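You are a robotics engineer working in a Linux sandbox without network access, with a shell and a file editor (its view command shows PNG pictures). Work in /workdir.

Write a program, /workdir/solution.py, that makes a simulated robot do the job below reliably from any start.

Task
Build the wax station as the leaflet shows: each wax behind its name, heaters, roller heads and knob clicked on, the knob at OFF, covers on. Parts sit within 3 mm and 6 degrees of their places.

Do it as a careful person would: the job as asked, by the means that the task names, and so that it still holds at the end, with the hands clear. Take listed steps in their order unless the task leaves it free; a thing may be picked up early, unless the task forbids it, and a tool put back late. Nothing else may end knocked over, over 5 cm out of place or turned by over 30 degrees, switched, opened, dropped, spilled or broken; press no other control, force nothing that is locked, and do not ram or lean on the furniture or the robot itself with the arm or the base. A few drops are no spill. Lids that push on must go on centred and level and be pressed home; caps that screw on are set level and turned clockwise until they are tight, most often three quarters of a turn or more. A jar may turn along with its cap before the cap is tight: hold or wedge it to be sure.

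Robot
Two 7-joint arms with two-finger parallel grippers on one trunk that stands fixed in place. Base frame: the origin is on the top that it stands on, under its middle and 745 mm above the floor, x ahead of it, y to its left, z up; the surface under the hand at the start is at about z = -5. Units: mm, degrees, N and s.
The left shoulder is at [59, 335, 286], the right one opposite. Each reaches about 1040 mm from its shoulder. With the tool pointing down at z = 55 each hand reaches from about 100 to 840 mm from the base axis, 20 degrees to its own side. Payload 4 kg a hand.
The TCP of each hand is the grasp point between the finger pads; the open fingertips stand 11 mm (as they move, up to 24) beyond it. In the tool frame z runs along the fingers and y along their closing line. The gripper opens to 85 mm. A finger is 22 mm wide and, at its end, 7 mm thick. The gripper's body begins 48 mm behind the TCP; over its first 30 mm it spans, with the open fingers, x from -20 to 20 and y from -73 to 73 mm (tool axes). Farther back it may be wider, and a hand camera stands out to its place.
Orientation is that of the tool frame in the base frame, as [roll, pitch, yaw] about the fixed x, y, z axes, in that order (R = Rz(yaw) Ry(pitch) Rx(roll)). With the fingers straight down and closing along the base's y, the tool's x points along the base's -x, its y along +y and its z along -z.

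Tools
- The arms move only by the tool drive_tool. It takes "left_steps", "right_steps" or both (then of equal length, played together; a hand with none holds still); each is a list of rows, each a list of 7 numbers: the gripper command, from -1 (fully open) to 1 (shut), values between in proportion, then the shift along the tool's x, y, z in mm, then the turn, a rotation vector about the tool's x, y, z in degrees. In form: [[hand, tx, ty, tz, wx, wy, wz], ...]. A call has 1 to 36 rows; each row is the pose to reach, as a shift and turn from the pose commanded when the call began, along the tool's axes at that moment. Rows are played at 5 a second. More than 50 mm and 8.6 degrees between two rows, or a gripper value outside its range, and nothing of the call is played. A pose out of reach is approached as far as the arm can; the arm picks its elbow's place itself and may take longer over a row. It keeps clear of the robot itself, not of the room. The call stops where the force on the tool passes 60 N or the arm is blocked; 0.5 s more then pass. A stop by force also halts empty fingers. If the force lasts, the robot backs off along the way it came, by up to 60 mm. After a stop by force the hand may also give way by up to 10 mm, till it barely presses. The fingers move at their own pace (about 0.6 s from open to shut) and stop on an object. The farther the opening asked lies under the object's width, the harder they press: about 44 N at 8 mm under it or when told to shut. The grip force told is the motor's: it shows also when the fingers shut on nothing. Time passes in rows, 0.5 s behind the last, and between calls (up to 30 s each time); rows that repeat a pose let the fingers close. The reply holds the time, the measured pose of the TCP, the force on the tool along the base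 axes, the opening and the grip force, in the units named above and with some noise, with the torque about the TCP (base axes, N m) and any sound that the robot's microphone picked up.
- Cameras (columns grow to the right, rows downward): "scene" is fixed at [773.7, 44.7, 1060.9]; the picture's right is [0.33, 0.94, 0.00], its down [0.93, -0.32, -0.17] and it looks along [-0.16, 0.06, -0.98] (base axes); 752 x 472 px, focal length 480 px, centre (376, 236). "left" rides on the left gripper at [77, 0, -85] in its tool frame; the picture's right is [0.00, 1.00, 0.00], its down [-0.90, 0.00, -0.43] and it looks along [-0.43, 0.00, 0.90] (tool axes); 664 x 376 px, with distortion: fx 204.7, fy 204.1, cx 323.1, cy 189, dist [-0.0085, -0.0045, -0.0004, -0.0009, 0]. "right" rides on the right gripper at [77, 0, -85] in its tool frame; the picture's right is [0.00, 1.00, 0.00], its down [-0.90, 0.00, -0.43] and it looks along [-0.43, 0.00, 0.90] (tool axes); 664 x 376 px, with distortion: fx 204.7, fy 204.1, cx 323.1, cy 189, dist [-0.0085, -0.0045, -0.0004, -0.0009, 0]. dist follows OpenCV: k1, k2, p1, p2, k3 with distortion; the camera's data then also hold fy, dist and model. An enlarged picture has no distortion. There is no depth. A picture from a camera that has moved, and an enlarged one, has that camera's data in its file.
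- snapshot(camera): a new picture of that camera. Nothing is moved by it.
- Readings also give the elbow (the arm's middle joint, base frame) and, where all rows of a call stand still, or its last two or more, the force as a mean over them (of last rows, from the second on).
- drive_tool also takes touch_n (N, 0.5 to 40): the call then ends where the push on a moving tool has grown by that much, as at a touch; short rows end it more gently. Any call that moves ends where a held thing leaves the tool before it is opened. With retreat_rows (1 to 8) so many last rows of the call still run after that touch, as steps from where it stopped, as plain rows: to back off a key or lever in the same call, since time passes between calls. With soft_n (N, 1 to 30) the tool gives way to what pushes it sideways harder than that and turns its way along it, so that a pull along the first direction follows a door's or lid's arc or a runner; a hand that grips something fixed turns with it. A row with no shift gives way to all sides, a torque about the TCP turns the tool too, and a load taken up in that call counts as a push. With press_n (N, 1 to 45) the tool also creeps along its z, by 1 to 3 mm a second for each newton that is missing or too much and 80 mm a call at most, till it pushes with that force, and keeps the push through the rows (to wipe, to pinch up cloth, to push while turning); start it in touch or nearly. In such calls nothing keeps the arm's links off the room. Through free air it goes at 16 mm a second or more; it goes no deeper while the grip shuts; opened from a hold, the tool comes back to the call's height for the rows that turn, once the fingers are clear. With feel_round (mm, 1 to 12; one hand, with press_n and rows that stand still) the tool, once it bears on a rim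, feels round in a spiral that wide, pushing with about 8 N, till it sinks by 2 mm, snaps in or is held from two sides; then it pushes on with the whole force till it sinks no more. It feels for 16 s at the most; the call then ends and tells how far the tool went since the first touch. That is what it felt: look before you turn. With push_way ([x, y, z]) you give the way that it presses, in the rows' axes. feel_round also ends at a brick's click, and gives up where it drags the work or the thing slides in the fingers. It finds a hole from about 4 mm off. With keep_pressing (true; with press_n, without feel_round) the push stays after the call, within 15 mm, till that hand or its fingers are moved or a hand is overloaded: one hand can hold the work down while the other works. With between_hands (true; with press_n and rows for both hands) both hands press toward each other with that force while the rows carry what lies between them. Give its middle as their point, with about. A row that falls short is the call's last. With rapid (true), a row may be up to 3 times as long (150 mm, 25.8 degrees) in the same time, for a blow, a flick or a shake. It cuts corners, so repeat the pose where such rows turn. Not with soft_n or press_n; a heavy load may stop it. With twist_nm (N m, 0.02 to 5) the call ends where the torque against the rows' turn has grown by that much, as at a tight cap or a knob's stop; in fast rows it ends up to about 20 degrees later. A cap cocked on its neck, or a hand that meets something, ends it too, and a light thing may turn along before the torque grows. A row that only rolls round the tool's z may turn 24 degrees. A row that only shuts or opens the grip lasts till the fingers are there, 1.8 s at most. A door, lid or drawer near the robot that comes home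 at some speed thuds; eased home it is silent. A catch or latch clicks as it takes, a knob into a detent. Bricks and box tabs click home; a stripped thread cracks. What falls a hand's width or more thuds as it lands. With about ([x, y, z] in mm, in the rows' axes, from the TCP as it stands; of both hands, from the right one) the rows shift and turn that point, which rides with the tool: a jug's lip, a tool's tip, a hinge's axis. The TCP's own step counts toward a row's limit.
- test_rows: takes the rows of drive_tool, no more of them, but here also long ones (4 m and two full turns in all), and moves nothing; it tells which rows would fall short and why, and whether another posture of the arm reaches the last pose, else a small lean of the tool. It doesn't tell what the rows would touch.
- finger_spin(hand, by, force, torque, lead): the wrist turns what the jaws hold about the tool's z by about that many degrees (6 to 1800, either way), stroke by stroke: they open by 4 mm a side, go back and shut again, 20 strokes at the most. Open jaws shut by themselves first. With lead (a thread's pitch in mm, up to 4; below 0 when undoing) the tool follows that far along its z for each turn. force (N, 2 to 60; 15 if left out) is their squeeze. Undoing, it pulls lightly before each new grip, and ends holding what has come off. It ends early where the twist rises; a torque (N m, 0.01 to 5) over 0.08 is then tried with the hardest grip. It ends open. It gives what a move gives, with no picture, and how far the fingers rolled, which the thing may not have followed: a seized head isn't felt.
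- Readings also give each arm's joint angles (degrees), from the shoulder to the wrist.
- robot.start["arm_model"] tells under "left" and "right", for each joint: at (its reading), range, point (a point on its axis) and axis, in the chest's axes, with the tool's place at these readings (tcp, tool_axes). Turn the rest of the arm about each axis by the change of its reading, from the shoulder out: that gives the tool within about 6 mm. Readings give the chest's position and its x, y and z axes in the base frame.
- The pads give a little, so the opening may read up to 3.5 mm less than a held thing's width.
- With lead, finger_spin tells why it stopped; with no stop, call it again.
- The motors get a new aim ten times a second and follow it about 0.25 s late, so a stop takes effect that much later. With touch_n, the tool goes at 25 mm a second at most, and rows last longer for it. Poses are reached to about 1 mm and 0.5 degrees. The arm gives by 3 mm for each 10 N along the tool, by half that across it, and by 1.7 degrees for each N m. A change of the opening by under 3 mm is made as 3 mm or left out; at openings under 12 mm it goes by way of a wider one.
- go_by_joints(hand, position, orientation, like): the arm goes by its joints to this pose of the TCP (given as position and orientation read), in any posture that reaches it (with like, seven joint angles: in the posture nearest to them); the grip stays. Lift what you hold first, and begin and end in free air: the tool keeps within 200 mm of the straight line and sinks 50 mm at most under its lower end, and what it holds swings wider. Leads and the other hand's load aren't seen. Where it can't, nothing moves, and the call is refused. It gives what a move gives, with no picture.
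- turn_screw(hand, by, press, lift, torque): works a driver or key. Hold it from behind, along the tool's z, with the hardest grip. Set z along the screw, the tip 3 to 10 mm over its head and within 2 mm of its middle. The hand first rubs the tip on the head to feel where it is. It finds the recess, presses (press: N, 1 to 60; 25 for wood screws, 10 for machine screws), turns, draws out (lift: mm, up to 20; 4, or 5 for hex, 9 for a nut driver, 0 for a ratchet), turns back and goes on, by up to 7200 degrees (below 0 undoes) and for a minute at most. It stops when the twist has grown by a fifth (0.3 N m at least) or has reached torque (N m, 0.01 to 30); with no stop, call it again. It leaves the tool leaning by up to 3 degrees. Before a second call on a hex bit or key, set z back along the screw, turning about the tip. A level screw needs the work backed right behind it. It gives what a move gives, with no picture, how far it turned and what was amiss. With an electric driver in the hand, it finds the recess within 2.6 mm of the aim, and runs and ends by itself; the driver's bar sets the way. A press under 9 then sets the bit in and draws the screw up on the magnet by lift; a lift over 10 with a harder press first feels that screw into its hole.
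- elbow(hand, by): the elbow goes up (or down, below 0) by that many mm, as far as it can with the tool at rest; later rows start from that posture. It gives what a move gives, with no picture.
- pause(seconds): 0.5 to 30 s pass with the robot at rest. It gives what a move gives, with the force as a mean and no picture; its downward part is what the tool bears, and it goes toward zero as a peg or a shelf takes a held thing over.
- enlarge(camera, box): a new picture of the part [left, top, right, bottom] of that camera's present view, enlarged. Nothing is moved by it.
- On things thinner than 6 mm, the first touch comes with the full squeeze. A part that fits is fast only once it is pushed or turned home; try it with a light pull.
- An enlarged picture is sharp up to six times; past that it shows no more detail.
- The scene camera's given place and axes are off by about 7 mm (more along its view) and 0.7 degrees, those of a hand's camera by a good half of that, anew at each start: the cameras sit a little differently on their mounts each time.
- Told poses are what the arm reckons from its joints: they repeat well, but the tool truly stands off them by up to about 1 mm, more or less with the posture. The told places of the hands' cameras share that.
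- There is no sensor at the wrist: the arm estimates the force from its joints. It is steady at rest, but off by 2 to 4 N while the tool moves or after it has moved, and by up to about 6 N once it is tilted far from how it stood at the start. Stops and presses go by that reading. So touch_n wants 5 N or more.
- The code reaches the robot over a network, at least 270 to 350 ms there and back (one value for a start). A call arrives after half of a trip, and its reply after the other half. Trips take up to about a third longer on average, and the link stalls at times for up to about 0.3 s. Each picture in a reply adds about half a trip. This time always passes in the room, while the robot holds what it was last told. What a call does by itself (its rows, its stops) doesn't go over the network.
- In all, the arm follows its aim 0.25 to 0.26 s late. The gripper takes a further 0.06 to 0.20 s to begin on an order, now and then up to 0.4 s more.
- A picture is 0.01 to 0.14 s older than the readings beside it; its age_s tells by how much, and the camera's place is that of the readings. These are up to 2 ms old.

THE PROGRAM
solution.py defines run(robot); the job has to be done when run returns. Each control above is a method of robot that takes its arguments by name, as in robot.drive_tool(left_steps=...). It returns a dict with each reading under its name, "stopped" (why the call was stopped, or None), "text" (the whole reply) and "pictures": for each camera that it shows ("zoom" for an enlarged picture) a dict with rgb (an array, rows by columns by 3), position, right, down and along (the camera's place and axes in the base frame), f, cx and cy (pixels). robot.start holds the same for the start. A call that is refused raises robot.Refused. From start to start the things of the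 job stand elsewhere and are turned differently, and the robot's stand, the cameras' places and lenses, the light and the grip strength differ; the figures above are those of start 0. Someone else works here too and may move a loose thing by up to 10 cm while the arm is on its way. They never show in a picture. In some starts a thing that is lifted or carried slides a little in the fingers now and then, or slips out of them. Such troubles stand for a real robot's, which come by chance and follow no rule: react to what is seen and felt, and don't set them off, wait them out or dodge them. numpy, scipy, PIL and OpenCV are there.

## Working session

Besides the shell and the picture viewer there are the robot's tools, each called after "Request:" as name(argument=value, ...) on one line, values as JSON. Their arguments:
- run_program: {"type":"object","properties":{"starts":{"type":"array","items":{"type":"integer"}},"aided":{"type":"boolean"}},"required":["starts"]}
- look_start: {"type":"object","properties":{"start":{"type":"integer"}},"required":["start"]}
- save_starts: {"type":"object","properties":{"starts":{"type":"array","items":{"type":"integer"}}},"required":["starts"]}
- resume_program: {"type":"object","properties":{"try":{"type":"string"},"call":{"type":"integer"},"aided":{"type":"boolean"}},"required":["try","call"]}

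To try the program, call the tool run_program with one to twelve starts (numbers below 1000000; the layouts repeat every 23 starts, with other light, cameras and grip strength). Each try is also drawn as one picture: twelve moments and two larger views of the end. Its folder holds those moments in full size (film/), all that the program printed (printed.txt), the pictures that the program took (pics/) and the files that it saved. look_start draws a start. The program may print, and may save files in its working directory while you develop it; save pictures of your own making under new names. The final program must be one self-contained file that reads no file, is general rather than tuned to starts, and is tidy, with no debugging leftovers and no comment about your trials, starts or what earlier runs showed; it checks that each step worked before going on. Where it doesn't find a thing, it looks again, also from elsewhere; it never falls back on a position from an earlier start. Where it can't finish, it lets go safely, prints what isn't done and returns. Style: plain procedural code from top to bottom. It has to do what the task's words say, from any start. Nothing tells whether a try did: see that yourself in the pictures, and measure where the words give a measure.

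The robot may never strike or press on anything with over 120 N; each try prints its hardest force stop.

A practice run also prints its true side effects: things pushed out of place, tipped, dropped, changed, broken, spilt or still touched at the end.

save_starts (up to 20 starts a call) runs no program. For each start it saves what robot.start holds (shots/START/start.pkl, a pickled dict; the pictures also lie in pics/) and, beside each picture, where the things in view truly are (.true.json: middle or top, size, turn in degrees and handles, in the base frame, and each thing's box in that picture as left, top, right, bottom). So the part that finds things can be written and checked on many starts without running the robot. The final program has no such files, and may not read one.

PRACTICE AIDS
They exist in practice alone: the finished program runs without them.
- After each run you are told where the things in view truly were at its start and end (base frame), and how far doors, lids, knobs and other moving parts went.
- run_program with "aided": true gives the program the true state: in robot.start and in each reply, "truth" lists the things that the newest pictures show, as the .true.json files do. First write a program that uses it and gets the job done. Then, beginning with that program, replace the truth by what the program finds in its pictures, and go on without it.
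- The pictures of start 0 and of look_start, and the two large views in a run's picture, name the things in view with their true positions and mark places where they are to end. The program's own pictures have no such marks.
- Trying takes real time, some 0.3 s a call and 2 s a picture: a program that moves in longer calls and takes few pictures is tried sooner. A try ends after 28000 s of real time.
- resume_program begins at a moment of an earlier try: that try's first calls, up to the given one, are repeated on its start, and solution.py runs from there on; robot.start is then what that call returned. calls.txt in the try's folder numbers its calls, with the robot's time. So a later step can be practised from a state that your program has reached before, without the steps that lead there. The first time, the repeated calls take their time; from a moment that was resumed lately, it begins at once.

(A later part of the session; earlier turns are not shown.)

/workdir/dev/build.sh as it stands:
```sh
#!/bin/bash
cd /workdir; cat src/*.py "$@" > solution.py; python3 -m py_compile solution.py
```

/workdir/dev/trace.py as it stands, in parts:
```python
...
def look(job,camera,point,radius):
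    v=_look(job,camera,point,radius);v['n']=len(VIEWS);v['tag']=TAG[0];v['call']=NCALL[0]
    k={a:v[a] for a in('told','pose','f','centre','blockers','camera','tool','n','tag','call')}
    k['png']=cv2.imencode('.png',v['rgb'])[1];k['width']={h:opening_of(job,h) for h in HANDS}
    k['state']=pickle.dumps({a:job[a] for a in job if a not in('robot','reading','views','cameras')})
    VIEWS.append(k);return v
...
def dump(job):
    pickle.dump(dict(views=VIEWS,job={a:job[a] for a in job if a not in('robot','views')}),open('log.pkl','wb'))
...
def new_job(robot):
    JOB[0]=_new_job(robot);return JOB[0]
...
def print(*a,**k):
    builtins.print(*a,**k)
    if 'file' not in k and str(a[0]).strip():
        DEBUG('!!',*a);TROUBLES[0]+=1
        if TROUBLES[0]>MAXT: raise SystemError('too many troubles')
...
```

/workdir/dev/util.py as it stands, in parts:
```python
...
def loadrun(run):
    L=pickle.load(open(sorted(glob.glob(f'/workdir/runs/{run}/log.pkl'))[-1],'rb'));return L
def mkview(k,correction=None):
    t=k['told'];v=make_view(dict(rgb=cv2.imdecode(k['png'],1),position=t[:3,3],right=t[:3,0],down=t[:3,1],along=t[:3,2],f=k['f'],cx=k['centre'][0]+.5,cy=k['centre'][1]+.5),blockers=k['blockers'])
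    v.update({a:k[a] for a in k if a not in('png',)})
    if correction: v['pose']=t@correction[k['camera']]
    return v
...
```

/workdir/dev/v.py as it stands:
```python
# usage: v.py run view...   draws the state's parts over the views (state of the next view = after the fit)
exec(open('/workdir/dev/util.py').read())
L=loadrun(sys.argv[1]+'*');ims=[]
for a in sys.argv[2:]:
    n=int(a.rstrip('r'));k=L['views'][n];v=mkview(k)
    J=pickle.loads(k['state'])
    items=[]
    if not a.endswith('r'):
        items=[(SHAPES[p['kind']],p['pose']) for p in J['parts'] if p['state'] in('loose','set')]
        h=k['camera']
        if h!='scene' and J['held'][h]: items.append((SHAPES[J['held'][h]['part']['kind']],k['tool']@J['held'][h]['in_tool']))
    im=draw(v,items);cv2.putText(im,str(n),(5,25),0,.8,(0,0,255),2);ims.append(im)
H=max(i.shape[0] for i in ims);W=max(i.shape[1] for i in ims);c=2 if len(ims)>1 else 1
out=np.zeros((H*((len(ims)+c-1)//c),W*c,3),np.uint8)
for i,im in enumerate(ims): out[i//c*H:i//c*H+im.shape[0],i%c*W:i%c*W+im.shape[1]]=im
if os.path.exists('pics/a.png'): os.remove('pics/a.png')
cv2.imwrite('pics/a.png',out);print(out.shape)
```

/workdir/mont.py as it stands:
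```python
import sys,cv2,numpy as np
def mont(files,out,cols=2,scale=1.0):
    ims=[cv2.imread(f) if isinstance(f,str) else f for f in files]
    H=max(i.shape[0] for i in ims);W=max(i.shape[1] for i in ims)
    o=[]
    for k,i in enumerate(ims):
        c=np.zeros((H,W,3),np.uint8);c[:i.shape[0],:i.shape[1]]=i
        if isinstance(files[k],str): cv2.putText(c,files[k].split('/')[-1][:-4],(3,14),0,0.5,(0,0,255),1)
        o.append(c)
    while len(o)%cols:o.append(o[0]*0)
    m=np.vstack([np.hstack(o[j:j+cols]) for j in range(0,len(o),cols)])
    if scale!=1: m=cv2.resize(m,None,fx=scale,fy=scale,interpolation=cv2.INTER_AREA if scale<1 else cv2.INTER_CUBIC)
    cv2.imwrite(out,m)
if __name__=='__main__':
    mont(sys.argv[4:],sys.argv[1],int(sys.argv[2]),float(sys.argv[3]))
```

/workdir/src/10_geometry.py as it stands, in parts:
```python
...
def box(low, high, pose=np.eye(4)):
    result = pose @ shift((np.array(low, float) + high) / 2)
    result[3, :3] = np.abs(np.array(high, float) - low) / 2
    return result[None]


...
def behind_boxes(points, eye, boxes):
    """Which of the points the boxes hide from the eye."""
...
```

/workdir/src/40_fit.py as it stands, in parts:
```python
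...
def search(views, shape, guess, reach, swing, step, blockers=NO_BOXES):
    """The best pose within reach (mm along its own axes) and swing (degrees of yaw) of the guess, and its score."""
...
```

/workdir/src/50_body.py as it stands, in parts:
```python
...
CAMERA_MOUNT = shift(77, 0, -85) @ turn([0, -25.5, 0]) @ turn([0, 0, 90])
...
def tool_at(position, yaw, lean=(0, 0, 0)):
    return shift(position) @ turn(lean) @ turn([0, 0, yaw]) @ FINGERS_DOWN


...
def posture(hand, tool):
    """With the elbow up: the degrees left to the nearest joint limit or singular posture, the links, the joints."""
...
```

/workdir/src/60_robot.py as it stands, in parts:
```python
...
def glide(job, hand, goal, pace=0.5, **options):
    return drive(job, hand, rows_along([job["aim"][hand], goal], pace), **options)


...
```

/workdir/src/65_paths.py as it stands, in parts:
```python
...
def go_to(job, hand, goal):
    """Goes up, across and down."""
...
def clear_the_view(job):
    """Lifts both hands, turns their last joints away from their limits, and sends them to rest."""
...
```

```bash
cd /workdir && cp solution.py dev/sol_015.py && cut -c1-150 runs/015_start22/debug.txt | sed -E 's/ r[0-9]+ / /' | grep -v -E " (dock|seat) " | head -190
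```

```text
c40 v9 t86 ['honey', 'rose', 'aloe', 'azure'] [482.6 47.1 21.3] [-0.0 -0.1 90.3]
c102 v26 t199 honey wax 0 [418.1 372.6 58.5] 0.11 1.04 0.84
c102 v26 t199 rose wax 0 [612.5 582.0 52.8] 0.11 0.31 0.17
c102 v26 t199 rose wax 0 [607.1 556.0 45.5] 0.11 0.0 0.0
c102 v26 t199 rose wax 0 [606.8 516.8 48.8] 173.85 0.55 0.35
c102 v26 t199 aloe wax 0 [300.1 438.0 50.7] 0.11 0.98 0.78
c102 v26 t199 azure wax 0 [281.9 252.0 54.4] 0.11 0.28 0.15
c102 v26 t199 azure wax 0 [287.0 252.4 49.6] 0.11 0.2 0.08
c102 v26 t199 heater 0 [379.9 -272.4 44.0] 0.11 1.11 0.91
c102 v26 t199 heater 0 [454.8 -272.0 44.2] 0.11 1.08 0.86
c102 v26 t199 heater 0 [525.3 304.8 45.3] 176.7 0.45 0.35
c102 v26 t199 heater 0 [279.4 256.9 37.2] 174.27 0.47 0.29
c102 v26 t199 heater 0 [589.7 309.9 43.4] 175.46 0.52 0.42
c102 v26 t199 heater 0 [590.8 399.2 50.6] 176.61 0.44 0.31
c102 v26 t199 cover 0 [524.8 418.1 33.4] 0.11 1.12 0.88
c102 v26 t199 cover 0 [521.3 309.2 33.6] 0.11 1.01 0.77
c102 v26 t199 cover 0 [585.7 401.5 33.5] 0.11 1.12 0.88
c102 v26 t199 cover 0 [586.2 309.4 32.9] 0.11 1.13 0.89
c102 v26 t199 roller head 0 [524.9 -271.6 13.6] 0.11 0.96 0.72
c102 v26 t199 roller head 0 [589.3 -179.4 14.2] 0.11 0.99 0.75
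c102 v26 t199 roller head 0 [524.4 -179.6 13.7] 0.11 0.98 0.74
c102 v26 t199 roller head 0 [589.8 -271.2 14.0] 0.11 0.95 0.71
c102 v26 t199 knob 0 [587.3 164.6 12.3] 0.11 0.99 0.75
c102 v26 t199 rose wax 1 [606.8 544.5 18.6] 90.11 0.98 0.81
c102 v26 t199 azure wax 1 [283.3 265.5 18.3] 77.03 1.05 0.85
c102 v26 t199 heater 1 [368.7 -165.7 21.2] 90.35 1.12 0.92
c102 v26 t199 heater 1 [469.9 -185.8 21.2] 90.39 1.16 0.97
c102 v26 t199 PLAN fit knob off left 24.66 [50, 50] 14 [0.0 0.0 0.0]
c105 v27 t224 check knob [-0.1 -0.1 -0.3 0.0 -0.0 -0.2] 0.82
c105 v27 t224 neighbour cover 0.31 [0.7 0.1 0.0]
c105 v27 t224 !! Trying again, as something was moved.
c115 v32 t240 cover 0 [586.3 309.5 33.4] 0.11 1.16 0.92
c115 v32 t240 PLAN fit knob off left 24.66 [50, 50] 14 [0.0 0.0 0.0]
c119 v33 t250 check knob [-0.3 -0.1 -0.1 0.0 -0.0 -1.8] 0.84
c119 v33 t250 neighbour cover 0.32 [0.8 1.9 0.0]
c119 v33 t250 !! Trying again, as something was moved.
c129 v38 t265 cover 0 [586.0 309.5 33.4] 0.11 1.1 0.86
c129 v38 t265 PLAN fit knob off left 24.67 [50, 50] 14 [0.0 0.0 0.0]
c132 v39 t274 check knob [0.2 0.2 -0.1 -0.0 0.0 1.3] 0.85
c134 v40 t276 check knob [-0.2 -0.0 -0.0 -0.0 0.0 0.3] 0.84
c138 v41 t282 hold knob [0.2 -0.3 0.1 0.0 0.0 -0.4] [8.2 7.4 6.7 6.6 6.6]
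c140 v42 t285 hold knob [-0.1 -0.5 0.1 0.0 -0.0 0.2] [7.7 6.9 5.9 6.2 5.9]
c142 v43 t288 hold knob [-0.3 0.3 0.0 -0.0 -0.1 0.1] [7.4 7.0 6.1 6.1 5.1]
c143 v43 t290 touch [-0.5 -0.2 1.2 0.2 0.0 0.1]
c144 v43 t292 pressed 22 0.99 0
c149 v43 t301 top touch [-0.3 -0.1 -0.4 0.0 0.1 0.3]
c150 v43 t303 top press 30 [-0.1 -0.3 0.1 0.3 0.0 0.2] 0
c151 v43 t305 top press 45 [-0.3 -0.2 1.1 0.2 0.0 0.2] 1
c154 v43 t309 PLAN fit heater azure right 12.05 [58, 58] 30 [0.0 0.0 0.0]
c159 v44 t322 check heater [-0.0 -0.5 -0.7 0.0 -0.0 -0.2] 0.92
c161 v45 t324 check heater [-0.2 0.1 -0.3 0.0 -0.0 0.1] 0.93
c165 v46 t330 hold heater [-0.7 0.5 -0.1 0.2 0.3 -0.2] [8.6 8.2 7.2 7.2 7.2]
c167 v47 t336 hold heater [-0.2 -0.0 0.9 0.1 0.0 0.0] [8.9 8.5 7.6 7.6 7.6]
c169 v48 t338 hold heater [-0.1 0.1 -0.1 0.1 0.0 0.0] [8.9 8.4 7.5 7.5 7.5]
c170 v48 t341 touch [0.0 -0.2 1.8 0.1 0.0 -0.0]
c171 v48 t343 pressed 24 0.31 1
c175 v48 t349 PLAN fit heater aloe right 19.43 [58, 58] 30 [0.0 0.0 0.0]
c177 v49 t353 check heater [-0.3 -0.7 -0.7 0.0 -0.0 -0.0] 0.92
c179 v50 t355 check heater [-0.0 0.1 -0.2 0.0 -0.0 0.0] 0.91
c183 v51 t362 hold heater [-0.4 0.4 0.2 0.1 -0.0 -0.2] [9.2 8.7 7.8 7.8 7.8]
c186 v52 t368 hold heater [-0.2 -0.8 -0.0 0.1 0.1 0.0] [9.2 8.7 7.8 7.8 7.8]
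c188 v53 t371 hold heater [0.0 0.6 0.7 -0.1 -0.0 -0.0] [8.9 6.5 7.5 7.5 7.5]
c189 v53 t374 touch [-0.1 -0.4 1.6 0.1 -0.0 0.1]
c190 v53 t375 pressed 24 0.47 1
c194 v53 t381 PLAN move heater left 144.75 [84, 84] 30 [-46.7 -46.7 -80.9] [-82.2 99.7 -19.6 0.0 -0.0 -89.9]
c208 v54 t409 check heater [1.3 0.0 -0.2 0.7 0.0 0.4] 1.0
c210 v55 t412 check heater [0.0 0.1 0.1 -0.2 0.0 0.1] 0.99
c214 v56 t418 hold heater [-0.1 0.1 0.7 -0.5 -0.2 -0.0] [8.5 8.0 7.1 7.1 7.1]
c225 v57 t435 hold heater [-0.2 0.0 -0.4 0.8 0.1 0.0] [8.6 5.1 7.0 7.1 7.0]
c229 v58 t442 check heater [-0.0 -0.2 0.8 0.0 -0.0 -0.3] 0.9
c230 v58 t444 PLAN fit heater rose right 13.19 [58, 58] 30 [0.0 0.0 0.0]
c245 v59 t471 check heater [-0.2 1.7 -0.2 0.0 -0.0 0.4] 0.99
c247 v60 t473 check heater [0.2 -0.2 -0.3 -0.0 -0.0 -0.1] 0.94
c251 v61 t479 hold heater [-0.3 -0.2 -0.1 -0.2 0.3 0.1] [8.7 8.3 7.3 7.3 7.3]
c258 v62 t499 hold heater [-0.4 0.1 0.4 -0.2 0.0 -0.0] [8.8 8.3 7.3 7.3 7.3]
c260 v63 t501 hold heater [0.2 -0.1 -0.4 -0.0 0.1 -0.0] [8.9 8.4 7.5 7.5 7.5]
c261 v63 t504 touch [0.3 -0.3 1.1 -0.1 0.2 -0.1]
c262 v63 t506 pressed 24 0.99 0
c263 v63 t507 pressed 36 -0.51 1
c267 v63 t514 PLAN move heater right 120.52 [84, 84] 30 [-46.7 -46.7 -80.9] [-232.2 49.8 -19.8 0.0 -0.0 -59.9]
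c272 v64 t528 check heater [0.9 -0.3 -0.2 0.7 -0.0 -0.3] 1.0
c274 v65 t530 check heater [-0.1 -0.1 0.1 -0.3 0.0 -0.2] 0.99
c278 v66 t536 hold heater [0.2 -0.3 0.1 -0.3 0.0 0.0] [9.3 8.6 7.6 7.6 7.6]
c283 v67 t549 hold heater [0.4 -0.5 -0.2 -0.5 -0.1 0.0] [8.4 8.4 7.5 7.4 7.3]
c287 v68 t555 check heater [-0.1 -0.2 0.2 0.0 -0.0 0.6] 0.86
c287 v68 t555 PLAN fit heater honey right 12.11 [58, 58] 30 [0.0 0.0 180.0]
c289 v69 t561 check heater [0.1 0.3 -0.2 0.0 0.0 -0.5] 1.0
c291 v70 t563 check heater [0.1 -0.1 0.0 0.0 0.0 -0.0] 0.99
c295 v71 t569 hold heater [-0.1 -0.2 -0.1 0.3 0.1 0.1] [9.0 8.6 7.7 7.6 6.8]
c298 v72 t575 hold heater [-0.5 0.1 0.2 0.1 0.1 -0.1] [8.3 6.0 6.9 7.0 6.4]
c300 v73 t577 hold heater [-0.6 0.4 -0.2 -0.0 0.3 -0.1] [8.4 7.9 7.0 7.0 7.0]
c301 v73 t580 touch [-0.5 -0.1 0.9 0.1 0.1 -0.0]
c302 v73 t582 pressed 24 -0.43 1
c306 v73 t588 PLAN fit honey wax honey left 10.9 [44, 44] 28 [0.0 0.0 0.0]
c318 v74 t607 check honey wax [-0.1 -1.0 -0.1 0.0 -0.0 -0.1] 0.9
c320 v75 t609 check honey wax [-0.1 0.0 -0.0 0.0 0.0 0.1] 0.9
c324 v76 t615 hold honey wax [-0.6 0.1 -0.3 0.4 0.4 -0.2] [9.1 8.6 7.7 7.2 7.7]
c334 v77 t630 hold honey wax [0.3 0.2 0.1 0.0 0.0 -0.0] [7.8 7.4 6.6 5.9 6.6]
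c336 v78 t633 hold honey wax [-0.0 0.2 0.1 0.1 -0.0 0.0] [7.4 6.9 6.0 5.1 3.1]
c337 v78 t638 touch [-0.4 0.4 0.8 0.1 0.0 -0.2]
c338 v78 t640 pressed 10 0.85 0
c342 v79 t644 sits honey wax [-0.1 0.1 0.1 0.0 -0.0 -0.1] 0.91 1.0
c342 v79 t644 PLAN fit aloe wax aloe left 27.75 [44, 44] 28 [0.0 0.0 0.0]
c361 v80 t668 check aloe wax [-0.4 -0.4 -0.2 0.0 -0.0 0.1] 0.88
c363 v81 t670 check aloe wax [0.1 0.1 -0.2 0.0 -0.0 -0.0] 0.91
c367 v82 t677 hold aloe wax [-0.4 0.1 -0.2 0.3 0.2 -0.2] [8.7 8.2 7.4 6.7 7.4]
c377 v83 t690 hold aloe wax [0.0 -0.1 0.2 0.0 0.0 -0.0] [8.0 7.5 6.7 6.0 6.7]
c379 v84 t693 hold aloe wax [0.2 0.1 0.2 0.1 0.1 0.0] [7.7 7.6 6.6 5.3 6.6]
c380 v84 t698 touch [-0.1 -0.7 -0.0 -0.1 0.2 0.1]
c381 v84 t700 pressed 10 -0.12 0
c385 v85 t705 sits aloe wax [0.0 -0.6 0.1 -0.0 -0.0 0.1] 0.84 1.0
c385 v85 t705 PLAN move rose wax left 98.68 [44, 44] 28 [90.0 -0.0 155.9] [369.5 51.8 -20.2 0.0 -0.0 0.1]
c401 v86 t741 check rose wax [-0.0 -0.5 -0.2 -0.1 0.4 -0.1] 0.57
c403 v87 t743 check rose wax [-0.1 0.3 0.1 0.1 0.6 0.0] 0.7
c407 v88 t750 hold rose wax [-0.0 -0.0 -0.3 -0.2 -0.1 -0.0] [6.0 5.6 5.5 5.9 4.6]
c411 v89 t761 hold rose wax [-2.0 0.2 -2.9 -0.1 -1.5 -0.0] [5.1 5.4 6.3 6.9 6.7]
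c415 v90 t768 check rose wax [0.7 0.2 0.3 -0.0 0.0 0.6] 0.72
c415 v90 t768 PLAN fit rose wax rose left 11.49 [44, 44] 28 [0.0 0.0 0.0]
c419 v91 t779 check rose wax [2.3 -0.8 -0.3 0.0 -0.0 -0.5] 0.92
c421 v92 t781 check rose wax [0.1 0.1 -0.4 0.0 -0.0 0.1] 0.87
c425 v93 t788 hold rose wax [-0.7 -0.1 0.0 0.0 0.4 0.0] [8.4 7.8 6.3 7.1 7.1]
c427 v94 t793 hold rose wax [-0.3 -0.3 0.1 0.0 0.1 0.0] [7.7 7.2 6.5 6.3 6.5]
c429 v95 t795 hold rose wax [0.4 0.1 0.5 0.0 0.0 0.0] [8.0 8.0 7.0 6.2 7.0]
c430 v95 t801 touch [-0.3 -0.9 -0.4 0.1 0.2 -0.1]
c431 v95 t803 pressed 10 -0.43 0
c435 v96 t808 sits rose wax [-0.2 -0.6 -0.0 -0.0 -0.0 0.3] 0.87 1.0
c435 v96 t808 PLAN move azure wax right 125.68 [70, 70] 28 [-46.7 -46.7 -80.9] [-130.8 100.7 -20.2 0.0 -0.0 -59.9]
c444 v97 t831 check azure wax [-0.9 -0.7 0.1 0.7 -0.1 -0.4] 0.96
c446 v98 t832 check azure wax [0.1 -0.1 -0.1 0.3 0.0 -0.2] 0.76
c450 v99 t839 hold azure wax [0.3 -0.6 0.2 1.0 0.1 -0.0] [7.7 7.6 6.7 6.5 6.7]
c452 v100 t846 hold azure wax [0.4 -0.0 0.7 -0.7 -0.1 -0.1] [9.0 5.2 7.6 7.6 7.7]
c456 v101 t853 check azure wax [-0.4 -0.5 0.2 0.0 -0.0 1.1] 0.89
c456 v101 t853 PLAN fit azure wax azure right 15.08 [44, 44] 28 [0.0 0.0 180.0]
c458 v102 t858 check azure wax [-0.4 0.4 -0.4 0.0 0.0 -0.5] 0.78
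c460 v103 t860 check azure wax [0.1 -0.2 -0.2 0.0 0.0 -0.2] 0.84
c464 v104 t867 hold azure wax [0.0 -0.2 -0.0 0.1 0.1 -0.2] [7.9 7.5 6.4 6.4 5.5]
c467 v105 t874 hold azure wax [0.3 -0.1 0.2 -0.1 -0.0 0.1] [8.1 7.5 6.6 6.6 6.6]
c469 v106 t876 hold azure wax [-0.1 0.1 0.4 -0.0 -0.1 0.0] [7.6 7.2 6.3 4.5 4.6]
c470 v106 t882 touch [-0.3 -0.0 0.5 0.0 0.0 0.2]
c471 v106 t884 pressed 10 0.37 0
c475 v107 t888 sits azure wax [-0.2 -0.3 0.0 0.0 -0.0 0.2] 0.89 1.0
c475 v107 t888 PLAN fit roller head azure right 27.13 [43, 43] 18 [0.0 0.0 180.0]
c477 v108 t894 check roller head [-0.2 -0.7 -0.2 0.0 -0.0 -0.0] 0.74
c479 v109 t896 check roller head [-0.0 0.0 -0.3 -0.0 0.0 -0.0] 0.78
c483 v110 t902 hold roller head [0.3 -0.4 -0.8 0.0 0.2 0.0] [7.8 7.9 6.6 6.7 5.9]
c486 v111 t909 hold roller head [1.5 0.2 -0.3 -0.0 0.2 -0.1] [7.2 6.7 6.0 5.9 6.0]
c488 v112 t911 hold roller head [0.3 0.1 0.1 -0.0 0.1 0.1] [7.1 6.6 5.8 6.0 5.3]
c489 v112 t914 touch [-0.0 -0.9 5.9 -0.1 -0.3 0.2]
c490 v112 t915 pressed 18 3.94 0
c491 v112 t917 pressed 27 -0.56 1
c495 v112 t923 PLAN fit roller head aloe right 27.72 [43, 43] 18 [0.0 0.0 0.0]
c499 v113 t933 check roller head [0.4 -0.2 -0.2 -0.0 0.0 0.1] 0.76
c501 v114 t935 check roller head [-0.2 -0.1 -0.4 -0.0 0.0 -0.0] 0.8
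c505 v115 t941 hold roller head [-0.6 0.1 -0.4 0.0 0.0 -0.1] [8.0 7.7 6.8 6.6 6.8]
c507 v116 t946 hold roller head [0.2 0.2 0.0 -0.0 0.1 -0.1] [6.8 6.2 5.3 5.2 5.2]
c509 v117 t948 hold roller head [0.0 -0.3 0.1 0.0 -0.1 0.0] [6.4 5.9 4.9 4.6 4.9]
c510 v117 t951 touch [0.3 -0.6 6.8 -0.0 -0.1 0.2]
c511 v117 t953 pressed 18 5.27 0
c512 v117 t954 pressed 27 0.57 1
c516 v117 t960 PLAN fit roller head rose right 29.07 [43, 43] 18 [0.0 0.0 180.0]
c520 v118 t970 check roller head [0.2 -1.0 -0.3 0.0 -0.0 -0.2] 0.75
c522 v119 t972 check roller head [-0.1 0.0 -0.5 -0.0 -0.0 0.1] 0.8
c526 v120 t978 hold roller head [0.1 -0.5 -0.1 0.0 -0.0 0.0] [8.2 7.8 6.8 6.8 6.7]
c528 v121 t983 hold roller head [-0.3 0.2 0.1 -0.0 -0.1 -0.0] [7.1 6.6 5.8 5.7 5.6]
c530 v122 t985 hold roller head [0.2 -0.0 -0.0 0.0 0.1 0.1] [7.6 7.0 6.2 6.2 6.2]
c531 v122 t988 touch [-0.2 -0.4 5.6 0.0 -0.1 0.2]
c532 v122 t989 pressed 18 4.58 0
c533 v122 t991 pressed 27 0.28 1
c537 v122 t997 PLAN fit roller head honey right 29.59 [43, 43] 18 [0.0 0.0 0.0]
c541 v123 t1007 check roller head [0.1 -0.2 -0.4 -0.0 0.0 -0.0] 0.76
c543 v124 t1009 check roller head [0.1 0.1 -0.7 -0.0 0.0 0.1] 0.79
c547 v125 t1015 hold roller head [-0.3 0.2 -0.4 -0.0 0.1 -0.0] [7.8 7.4 6.7 6.7 6.7]
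c549 v126 t1018 hold roller head [0.2 -0.2 0.1 0.0 -0.1 -0.0] [6.3 5.7 4.7 4.4 4.6]
c551 v127 t1021 hold roller head [-0.1 0.2 -0.1 -0.0 0.1 -0.0] [6.3 5.9 4.8 4.9 4.8]
c552 v127 t1024 touch [0.3 -0.4 6.8 -0.2 0.1 -0.3]
c553 v127 t1025 pressed 18 6.31 0
c554 v127 t1027 pressed 27 4.61 0
c555 v127 t1028 pressed 35 -0.29 1
c559 v127 t1035 PLAN fit cover honey left 28.56 [52, 52] 22 [0.0 0.0 0.0]
c564 v128 t1048 check cover [-0.3 -0.8 -0.2 -0.0 0.0 -0.1] 0.95
c566 v129 t1050 check cover [0.2 0.0 -0.4 -0.0 0.0 0.1] 0.87
c570 v130 t1056 hold cover [-0.2 -0.4 0.1 0.1 0.3 -0.0] [7.5 5.5 6.1 6.0 5.5]
c574 v131 t1065 hold cover [0.3 0.1 0.0 -0.1 0.1 0.2] [6.8 6.2 5.9 5.4 5.9]
c576 v132 t1067 hold cover [0.1 0.0 0.1 0.0 0.0 -0.1] [6.7 5.4 5.1 5.4 5.7]
c577 v132 t1072 touch [-0.0 -0.2 0.6 -0.1 0.1 -0.1]
c578 v132 t1074 pressed 8 0.55 0
c581 v133 t1078 sits cover [-0.5 -0.2 -0.0 -0.0 0.0 -0.1] 0.68 1.0
c581 v133 t1078 PLAN fit cover rose left 31.11 [52, 52] 22 [0.0 0.0 180.0]
c585 v134 t1088 check cover [0.2 -0.5 -0.2 -0.0 -0.0 -0.2] 0.9
c587 v135 t1091 check cover [-0.2 -0.2 -0.4 0.0 -0.0 0.1] 0.89
```

View /workdir/runs/015_start22/film.png

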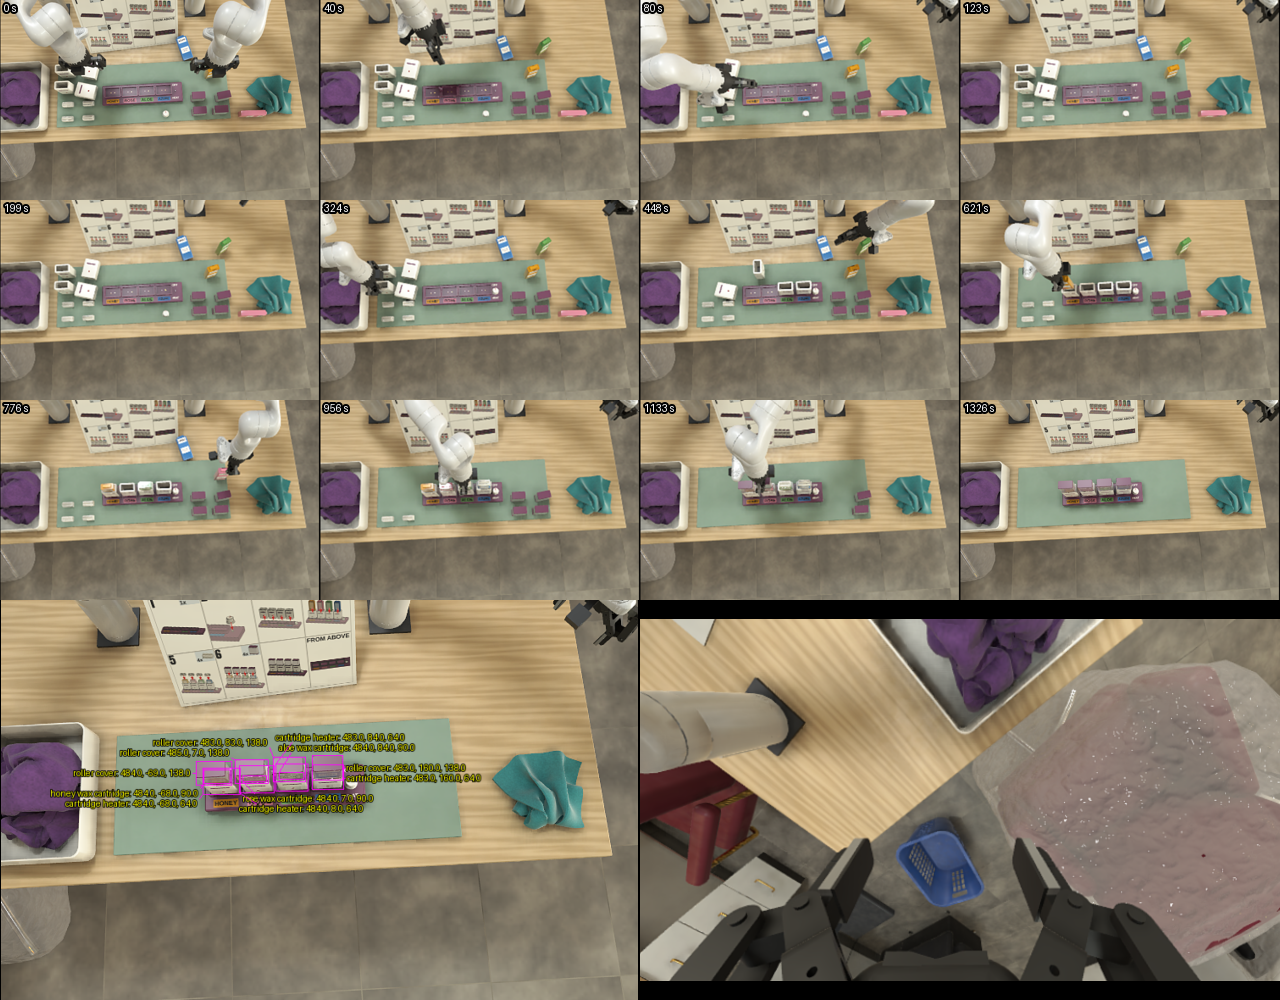

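```bash
cd /workdir && cat > dev/an.py <<'E'
# usage: an.py run-prefix [context]  prints only the unusual lines of debug.txt
import sys,re,glob
import numpy as np
ctx=int(sys.argv[2]) if len(sys.argv)>2 else 0
for d in sorted(glob.glob(f'/workdir/runs/{sys.argv[1]}*')):
    try: L=[re.sub(r' r\d+ ',' ',l.rstrip()) for l in open(d+'/debug.txt')]
    except OSError: continue
    print('==',d.split('/')[-1],L[0][L[0].find(' ['):] if "['honey', 'rose', 'aloe', 'azure']" not in L[0] else '');show=set();began=False
    for i,l in enumerate(L):
        w=l.split();A=[np.array(x.split(),float) for x in re.findall(r'\[([-\d. ]+)\]',l)]
        k=w[3] if len(w)>3 else ''
        bad=False
        if not re.match(r'c\d+ v',l): bad=True
        elif k=='!!':
            bad=True
            if 'built' not in l: show|=set(range(i-ctx,i))
        elif k=='PLAN': began=True;bad=w[4]=='move' or float(re.search(r'(left|right) ([\d.]+)',l)[2])>55
        elif k=='check': bad=float(w[-1])<.6 or abs(A[0]).max()>3
        elif k=='hold': bad=A[1].max()<4.8 or abs(A[0]).max()>2
        elif k=='dock': bad=float(w[-1])<.7 or abs(A[0]).max()>2.2
        elif k=='seat': bad=abs(A[0]).max()>1.3 and float(w[-1])>.6
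        elif k=='touch': bad=A[0][2]>8 or abs(A[0][:2]).max()>1.5 or A[0][2]<-1.6
        elif k=='sits': bad=float(w[-2])<.56 or abs(A[0]).max()>1.5 or float(w[-1])<.8
        elif k in('felt','neighbour','note'): bad=True
        elif k=='top': bad=(w[5]=='45' and w[-1]=='0') or abs(A[0]).max()>3
        elif k=='pressed' or i==0: pass
        else: bad=(began and float(w[-1])>.45) or .49<float(w[-1])<.64
        if bad: show.add(i)
    for i in sorted(show): print(L[i].replace('Trying again, as ','')[:130])
E
python3 dev/an.py 015 1; grep -n -B22 "does not go" runs/015_start22/debug.txt | cut -c1-130
```

```text
== 015_start17 
c193 v46 t393 PLAN move heater left 64.81 [84, 84] 30 [-80.2 80.2 61.5] [-189.9 24.7 -0.7 69.3 -69.2 -69.2]
c211 v51 t430 PLAN move heater right 113.36 [84, 84] 30 [-46.7 -46.7 -80.9] [-232.4 24.6 -19.9 0.0 -0.0 -59.9]
c216 v52 t446 check heater [2.3 0.0 -0.1 -0.3 -3.7 0.1] 0.13
c216 v52 t446 !! the heater is not where it was.
c228 v57 t465 heater 1 [391.9 -264.9 18.3] 89.95 1.16 0.96
c228 v57 t465 PLAN move heater right 135.37 [84, 84] 30 [-46.7 -46.7 -80.9] [-232.1 100.4 -19.9 0.0 0.0 -90.0]
c315 v79 t644 PLAN move honey wax right 69.06 [70, 70] 19 [-58.1 58.1 75.7] [324.2 101.0 -8.2 69.3 -69.3 -69.3]
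c334 v84 t689 PLAN move honey wax left 126.29 [70, 70] 19 [-35.2 35.2 84.9] [267.8 51.0 -20.5 0.0 -0.0 90.0]
c374 v95 t775 PLAN move aloe wax right 79.11 [70, 70] 19 [-80.2 -80.2 -61.5] [261.5 100.4 -7.0 69.3 69.3 69.3]
c395 v100 t819 PLAN move aloe wax left 126.96 [70, 70] 19 [-35.2 35.2 84.9] [43.0 100.5 -19.3 0.0 -0.0 60.0]
c408 v103 t849 hold aloe wax [-0.2 -10.3 -0.1 -5.5 -0.1 0.0] [6.8 3.5 5.8 6.9 5.4]
c412 v104 t859 hold aloe wax [-0.0 6.4 0.6 3.4 0.0 0.1] [7.9 7.4 7.9 6.3 7.9]
c416 v105 t866 check aloe wax [-0.8 -1.3 -0.2 -0.0 -0.0 0.4] 0.35
c416 v105 t866 !! the aloe wax is not where it was.
c427 v110 t885 aloe wax 0 [383.9 45.8 55.5] 0.36 0.98 0.78
c617 v162 t1251 dock [-2.3 -0.3 -0.6 -0.0 0.0 -0.1] 0.72
c625 v164 t1271 sits cover [-0.5 -1.6 -0.0 0.0 -0.0 0.1] 0.82 1.0
c626 v164 t1276 !! The wax station is built.
== 015_start22 
c105 v27 t224 neighbour cover 0.31 [0.7 0.1 0.0]
c105 v27 t224 !! something was moved.
c115 v32 t240 cover 0 [586.3 309.5 33.4] 0.11 1.16 0.92
c119 v33 t250 neighbour cover 0.32 [0.8 1.9 0.0]
c119 v33 t250 !! something was moved.
c129 v38 t265 cover 0 [586.0 309.5 33.4] 0.11 1.1 0.86
c194 v53 t381 PLAN move heater left 144.75 [84, 84] 30 [-46.7 -46.7 -80.9] [-82.2 99.7 -19.6 0.0 -0.0 -89.9]
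c267 v63 t514 PLAN move heater right 120.52 [84, 84] 30 [-46.7 -46.7 -80.9] [-232.2 49.8 -19.8 0.0 -0.0 -59.9]
c385 v85 t705 PLAN move rose wax left 98.68 [44, 44] 28 [90.0 -0.0 155.9] [369.5 51.8 -20.2 0.0 -0.0 0.1]
c401 v86 t741 check rose wax [-0.0 -0.5 -0.2 -0.1 0.4 -0.1] 0.57
c411 v89 t761 hold rose wax [-2.0 0.2 -2.9 -0.1 -1.5 -0.0] [5.1 5.4 6.3 6.9 6.7]
c435 v96 t808 PLAN move azure wax right 125.68 [70, 70] 28 [-46.7 -46.7 -80.9] [-130.8 100.7 -20.2 0.0 -0.0 -59.9]
c597 v138 t1111 hold cover [-6.0 0.1 -1.7 -0.1 3.2 0.0] [5.9 5.6 4.8 5.7 6.3]
c600 v139 t1116 touch [-0.4 0.8 46.2 0.1 0.0 -0.1]
c601 v139 t1133 felt [-0.2 2.0 46.1 -0.0 0.3 -0.8]
c606 v141 t1140 touch [-0.1 -0.4 46.3 -0.2 0.0 0.4]
c607 v141 t1157 felt [-2.1 -0.5 45.9 0.5 0.1 -0.6]
c612 v143 t1164 touch [-0.3 0.0 46.8 0.1 0.0 -0.1]
c613 v143 t1181 felt [-0.6 2.9 46.8 -0.1 -0.2 -0.7]
c614 v143 t1183 !! the cover does not go onto its seat.
c620 v145 t1194 check cover [4.1 1.1 0.0 -0.0 -0.0 -0.6] 0.76
c688 v167 t1326 !! The wax station is built.
== 015_start6 
c169 v46 t344 PLAN move heater right 236.34 [73.0, 84] 24 [-110.4 110.4 29.6] [-49.4 99.9 -0.6 69.3 69.3 69.3]
c178 v49 t361 hold heater [0.8 0.6 -0.0 0.1 0.0 -0.0] [9.9 8.8 8.5 8.5 5.4]
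c180 v49 t368 !! the heater slipped out of the fingers.
c191 v54 t387 heater 1 [494.9 -198.2 27.2] 90.3 1.16 0.96
c191 v54 t387 PLAN move heater right 124.09 [84, 84] 30 [-46.7 -46.7 -80.9] [-56.9 100.4 -20.1 -0.0 -0.0 60.0]
c237 v67 t476 hold rose wax [0.4 0.3 0.1 -0.1 -0.1 -0.0] [8.2 7.7 6.6 6.6 6.8]
c238 v67 t479 !! the rose wax slipped out of the fingers.
c248 v72 t496 rose wax 0 [449.6 -124.0 64.2] 0.1 1.07 0.85
c282 v82 t571 hold honey wax [-0.1 -0.4 -2.7 -0.1 -0.1 0.1] [6.1 7.0 6.1 6.1 5.6]
c353 v101 t714 PLAN fit roller head aloe right 59.6 [43, 43] 16 [23.5 -0.0 178.5]
c367 v105 t746 hold roller head [1.5 -0.0 -1.4 -0.0 -3.5 -0.1] [5.3 5.0 2.9 5.5 2.8]
c379 v106 t767 top touch [-0.3 -0.2 -5.5 -0.2 -0.0 -0.2]
c380 v106 t769 top press 30 [-3.1 -3.0 -0.7 0.6 -0.1 -0.4] 0
c385 v106 t776 PLAN fit roller head rose right 61.93 [43, 43] 16 [0.0 15.0 0.0]
c407 v111 t818 PLAN fit roller head honey right 98.61 [43, 43] 14 [0.0 30.0 0.0]
c420 v115 t844 dock [-0.8 -2.3 -0.0 -0.0 0.0 0.0] 0.85
c491 v134 t984 sits cover [0.2 -0.6 -0.1 -0.0 0.1 -1.6] 0.68 1.0
c522 v144 t1048 !! The wax station is built.
255-c597 v138 t1111 r1867 seat heater [-0.0 0.0 0.0 -0.0 -0.0 -0.0] 0.87
256-c599 v139 t1113 r1871 hold cover [0.5 0.3 -0.1 -0.1 -0.1 0.0] [7.4 7.2 5.2 5.9 6.1]
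257-c599 v139 t1113 r1871 dock [0.1 -0.1 0.2 -0.0 0.0 -0.0] 0.97
258-c599 v139 t1113 r1871 seat heater [-0.1 0.1 -0.0 -0.0 -0.0 -0.0] 0.81
259-c600 v139 t1116 r1878 touch [-0.4 0.8 46.2 0.1 0.0 -0.1]
260-c601 v139 t1133 r1950 felt [-0.2 2.0 46.1 -0.0 0.3 -0.8]
261-c603 v140 t1135 r1957 hold cover [-0.0 -0.3 -0.2 -0.0 -0.1 0.1] [7.2 6.9 5.5 6.0 6.2]
262-c603 v140 t1135 r1957 dock [0.1 0.2 0.1 -0.0 -0.0 0.0] 0.98
263-c603 v140 t1135 r1957 seat heater [0.0 -0.1 -0.0 0.0 -0.0 -0.1] 0.89
264-c605 v141 t1137 r1961 hold cover [-0.5 -0.0 0.0 -0.1 0.3 0.0] [7.6 6.7 5.4 6.2 5.4]
265-c605 v141 t1137 r1961 dock [-0.1 -0.2 -0.1 -0.0 -0.0 -0.0] 0.93
266-c605 v141 t1137 r1961 seat heater [0.0 0.1 -0.0 -0.0 -0.0 -0.0] 0.74
267-c606 v141 t1140 r1968 touch [-0.1 -0.4 46.3 -0.2 0.0 0.4]
268-c607 v141 t1157 r2042 felt [-2.1 -0.5 45.9 0.5 0.1 -0.6]
269-c609 v142 t1159 r2048 hold cover [0.4 -0.0 -0.3 -0.1 -0.0 -0.1] [7.6 7.4 5.7 5.3 6.1]
270-c609 v142 t1159 r2048 dock [-0.3 0.3 0.0 -0.0 0.0 0.0] 0.97
271-c609 v142 t1159 r2048 seat heater [0.1 -0.0 -0.0 0.0 -0.0 -0.0] 0.8
272-c611 v143 t1161 r2053 hold cover [-1.1 0.0 0.7 -0.0 1.5 -0.0] [7.2 5.8 5.2 5.9 6.1]
273-c611 v143 t1161 r2053 dock [0.2 -0.2 0.1 -0.0 0.0 -0.0] 0.97
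274-c611 v143 t1161 r2053 seat heater [-0.0 0.1 -0.0 -0.0 -0.0 -0.1] 0.85
275-c612 v143 t1164 r2060 touch [-0.3 0.0 46.8 0.1 0.0 -0.1]
276-c613 v143 t1181 r2126 felt [-0.6 2.9 46.8 -0.1 -0.2 -0.7]
277:c614 v143 t1183 r2131 !! Trying again, as the cover does not go onto its seat.
```

```bash
cd /workdir && sed -n 245,254p runs/015_start22/debug.txt | cut -c1-130; python3 dev/v.py 015_start22 137 138 139 141 27 146
```

```text
c581 v133 t1078 r1814 sits cover [-0.5 -0.2 -0.0 -0.0 0.0 -0.1] 0.68 1.0
c581 v133 t1078 r1815 PLAN fit cover rose left 31.11 [52, 52] 22 [0.0 0.0 180.0]
c585 v134 t1088 r1825 check cover [0.2 -0.5 -0.2 -0.0 -0.0 -0.2] 0.9
c587 v135 t1091 r1828 check cover [-0.2 -0.2 -0.4 0.0 -0.0 0.1] 0.89
c591 v136 t1097 r1840 hold cover [0.4 -0.0 0.2 0.0 -0.3 -0.1] [8.5 7.4 6.8 6.8 6.5]
c595 v137 t1109 r1862 hold cover [0.2 0.2 -1.4 0.0 -0.4 0.2] [6.8 5.8 5.7 6.0 5.8]
c595 v137 t1109 r1862 dock [-0.9 -0.1 0.7 -0.0 0.0 0.0] 0.99
c595 v137 t1109 r1862 seat heater [-0.2 -0.0 -0.0 0.0 -0.0 -0.0] 0.99
c597 v138 t1111 r1867 hold cover [-6.0 0.1 -1.7 -0.1 3.2 0.0] [5.9 5.6 4.8 5.7 6.3]
c597 v138 t1111 r1867 dock [-0.1 0.2 0.3 -0.0 0.0 -0.0] 0.97
(1131, 1328, 3)
```

View /workdir/pics/a.png

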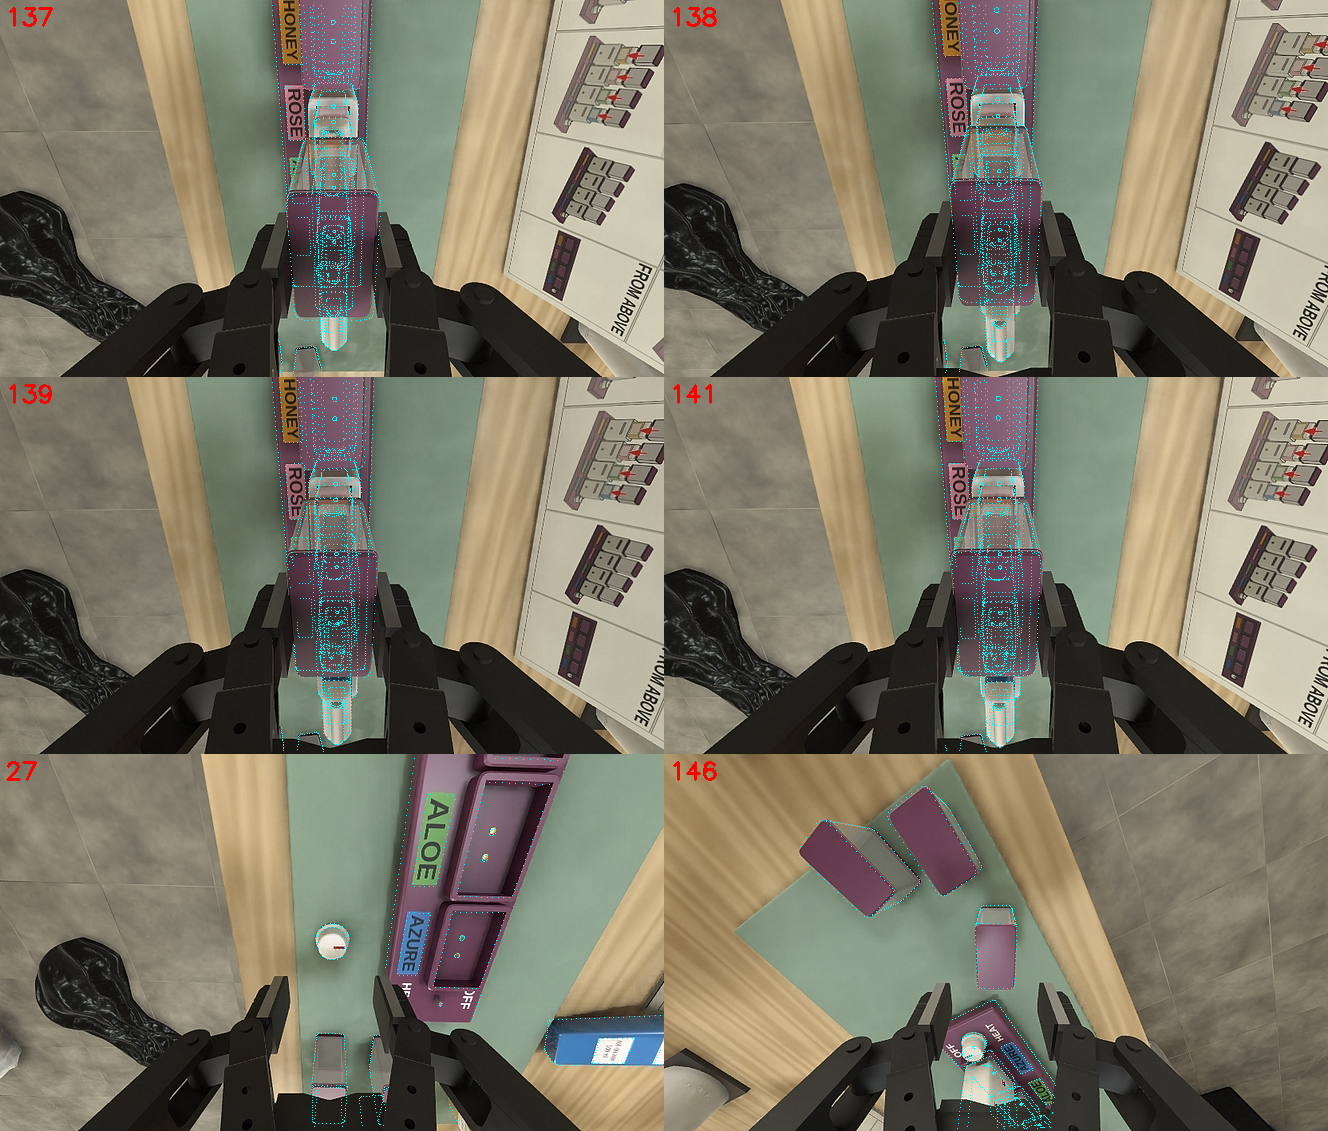

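```bash
cd /workdir && cat > /tmp/t.py <<'E'
exec(open('/workdir/dev/util.py').read())
L=loadrun('015_start22');ims=[]
for n,pts in((27,[(332,343),(300,341)]),(146,[(332,347)])):
    v=mkview(L['views'][n]);cam=inv(v['tool'])@v['pose'];print(cam[:3,3],v['f'])
    for p in pts:
        r=cam[:3,:3]@np.r_[(np.array(p)-v['centre'])/v['f'],1]
        for x in(38,30,20): print(n,x,cam[:3,3]+r*(x-cam[0,3])/r[0])
for run,n in(('015_start22',27),('015_start22',139),('015_start6',47),('015_start17',103)):
    v=mkview(loadrun(run)['views'][n]);H,W=v['rgb'].shape[:2]
    px=np.stack(np.meshgrid(np.arange(W),np.arange(H)),-1).reshape(-1,2)
    rays=((px-v['centre'])/v['f'])@v['pose'][:3,:2].T+v['pose'][:3,2];eye=v['pose'][:3,3]
    m=np.concatenate([behind_boxes(eye+r*300,eye,v['blockers']) for r in np.array_split(rays,20)]).reshape(H,W).astype(np.uint8)
    im=(255*(v['rgb'][...,::-1]/255.)**.6).astype(np.uint8);im[cv2.morphologyEx(m,cv2.MORPH_GRADIENT,np.ones((2,2)))>0]=(0,0,255);ims.append(cv2.resize(im,(664,376)))
mont(ims,'pics/a.png',2,1)
E
rm -f pics/a.png; python3 /tmp/t.py
```

```text
[ 76.99   1.07 -91.81] 227.0
27 38 [ 38.     0.79 -67.54]
27 30 [ 30.     0.74 -62.56]
27 20 [ 20.     0.67 -56.33]
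27 38 [ 38.    -4.72 -67.18]
27 30 [ 30.    -5.9  -62.13]
27 20 [ 20.    -7.39 -55.81]
[ 77.31   0.51 -91.31] 225.9
146 38 [ 38.     0.42 -66.43]
146 30 [ 30.     0.4  -61.37]
146 20 [ 20.     0.37 -55.04]
```

View /workdir/pics/a.png

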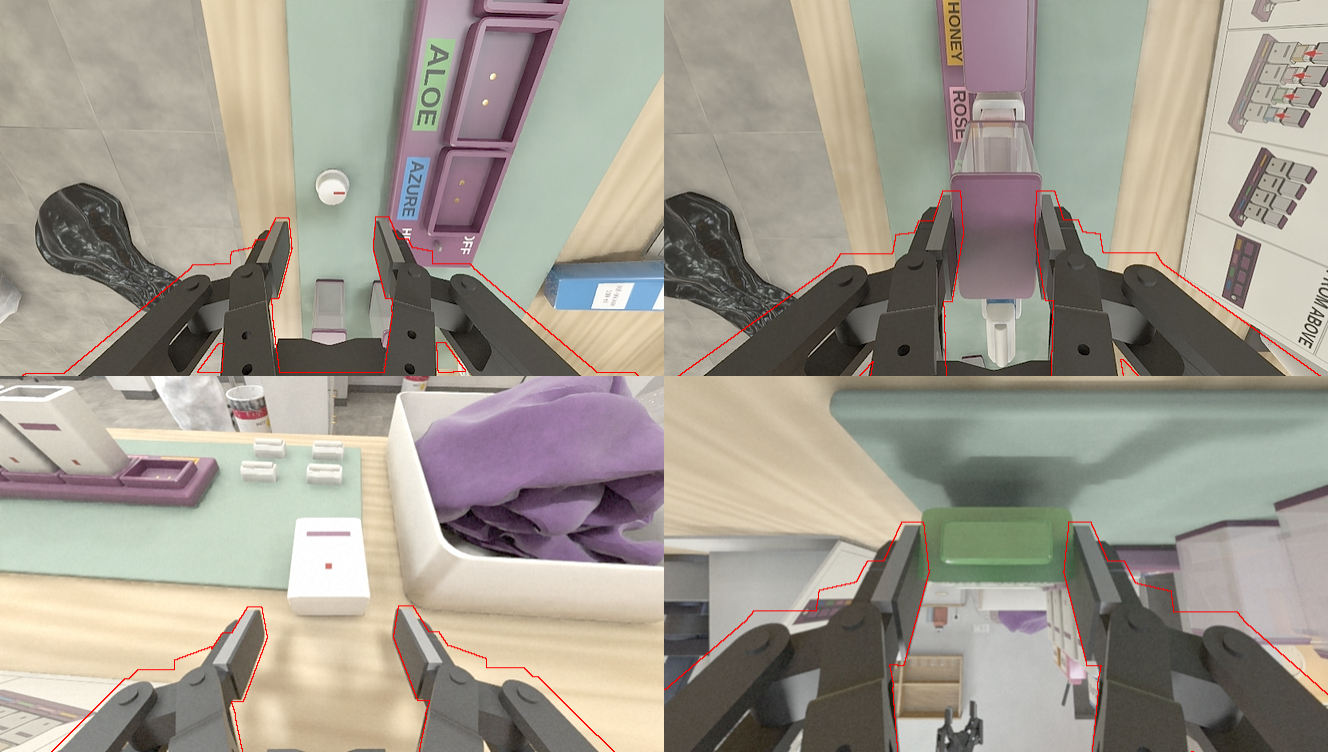

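```bash
cd /workdir && cat > dev/x_body.py <<'E'
def run(robot):
    job=new_job(robot)
    try:
        clear_the_view(job)
        job['unseen']=box((-500,-1500,-50),(1500,1500,150))
        go_to(job,'left',tool_at((520,200,260),180))
        go_to(job,'right',tool_at((520,-60,330),90,(55,0,0)))
        for yaw in(180,135,90,225,270):
            glide(job,'left',tool_at((520,200,260),yaw),1)
            look(job,'right',np.array([520,200,390.]),150)
    finally: dump(job)
E
dev/build.sh dev/trace.py dev/x_body.py; python3 - <<'E'
exec(open('/workdir/dev/util.py').read())
for y in(90,-90):
  for l in(45,55,65): print(y,l,posture('right',tool_at((520,-60,330),y,(l,0,0)))[::2], (tool_at((520,-60,330),y,(l,0,0))@CAMERA_MOUNT)[:3,2:].T.ravel())
E
```

```text
90 45 (np.float64(45.125560109350346), array([  6.35,  24.23,   0.  ,  88.39, -48.46,  69.87, -77.71])) [   0.      0.94   -0.33  520.   -174.55  335.66]
90 55 (np.float64(43.00308506505846), array([  2.05,  26.4 ,   0.  ,  93.23, -59.4 ,  72.  , -65.98])) [   0.      0.99   -0.17  520.   -173.79  315.68]
90 65 (np.float64(38.827449789303216), array([ -1.31,  29.9 ,   0.  ,  97.3 , -68.93,  76.17, -55.1 ])) [   0.      1.      0.01  520.   -169.58  296.14]
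-90 45 (np.float64(45.125560109350346), array([  6.35,  24.23,   0.  ,  88.39, -48.46,  69.87, 102.29])) [  0.     0.33  -0.94 520.   -65.66 444.55]
-90 55 (np.float64(43.00308506505846), array([  2.05,  26.4 ,   0.  ,  93.23, -59.4 ,  72.  , 114.02])) [  0.     0.49  -0.87 520.   -85.46 441.83]
-90 65 (np.float64(38.827449789303216), array([ -1.31,  29.9 ,   0.  ,  97.3 , -68.93,  76.17, 124.9 ])) [   0.      0.64   -0.77  520.   -104.49  435.71]
```

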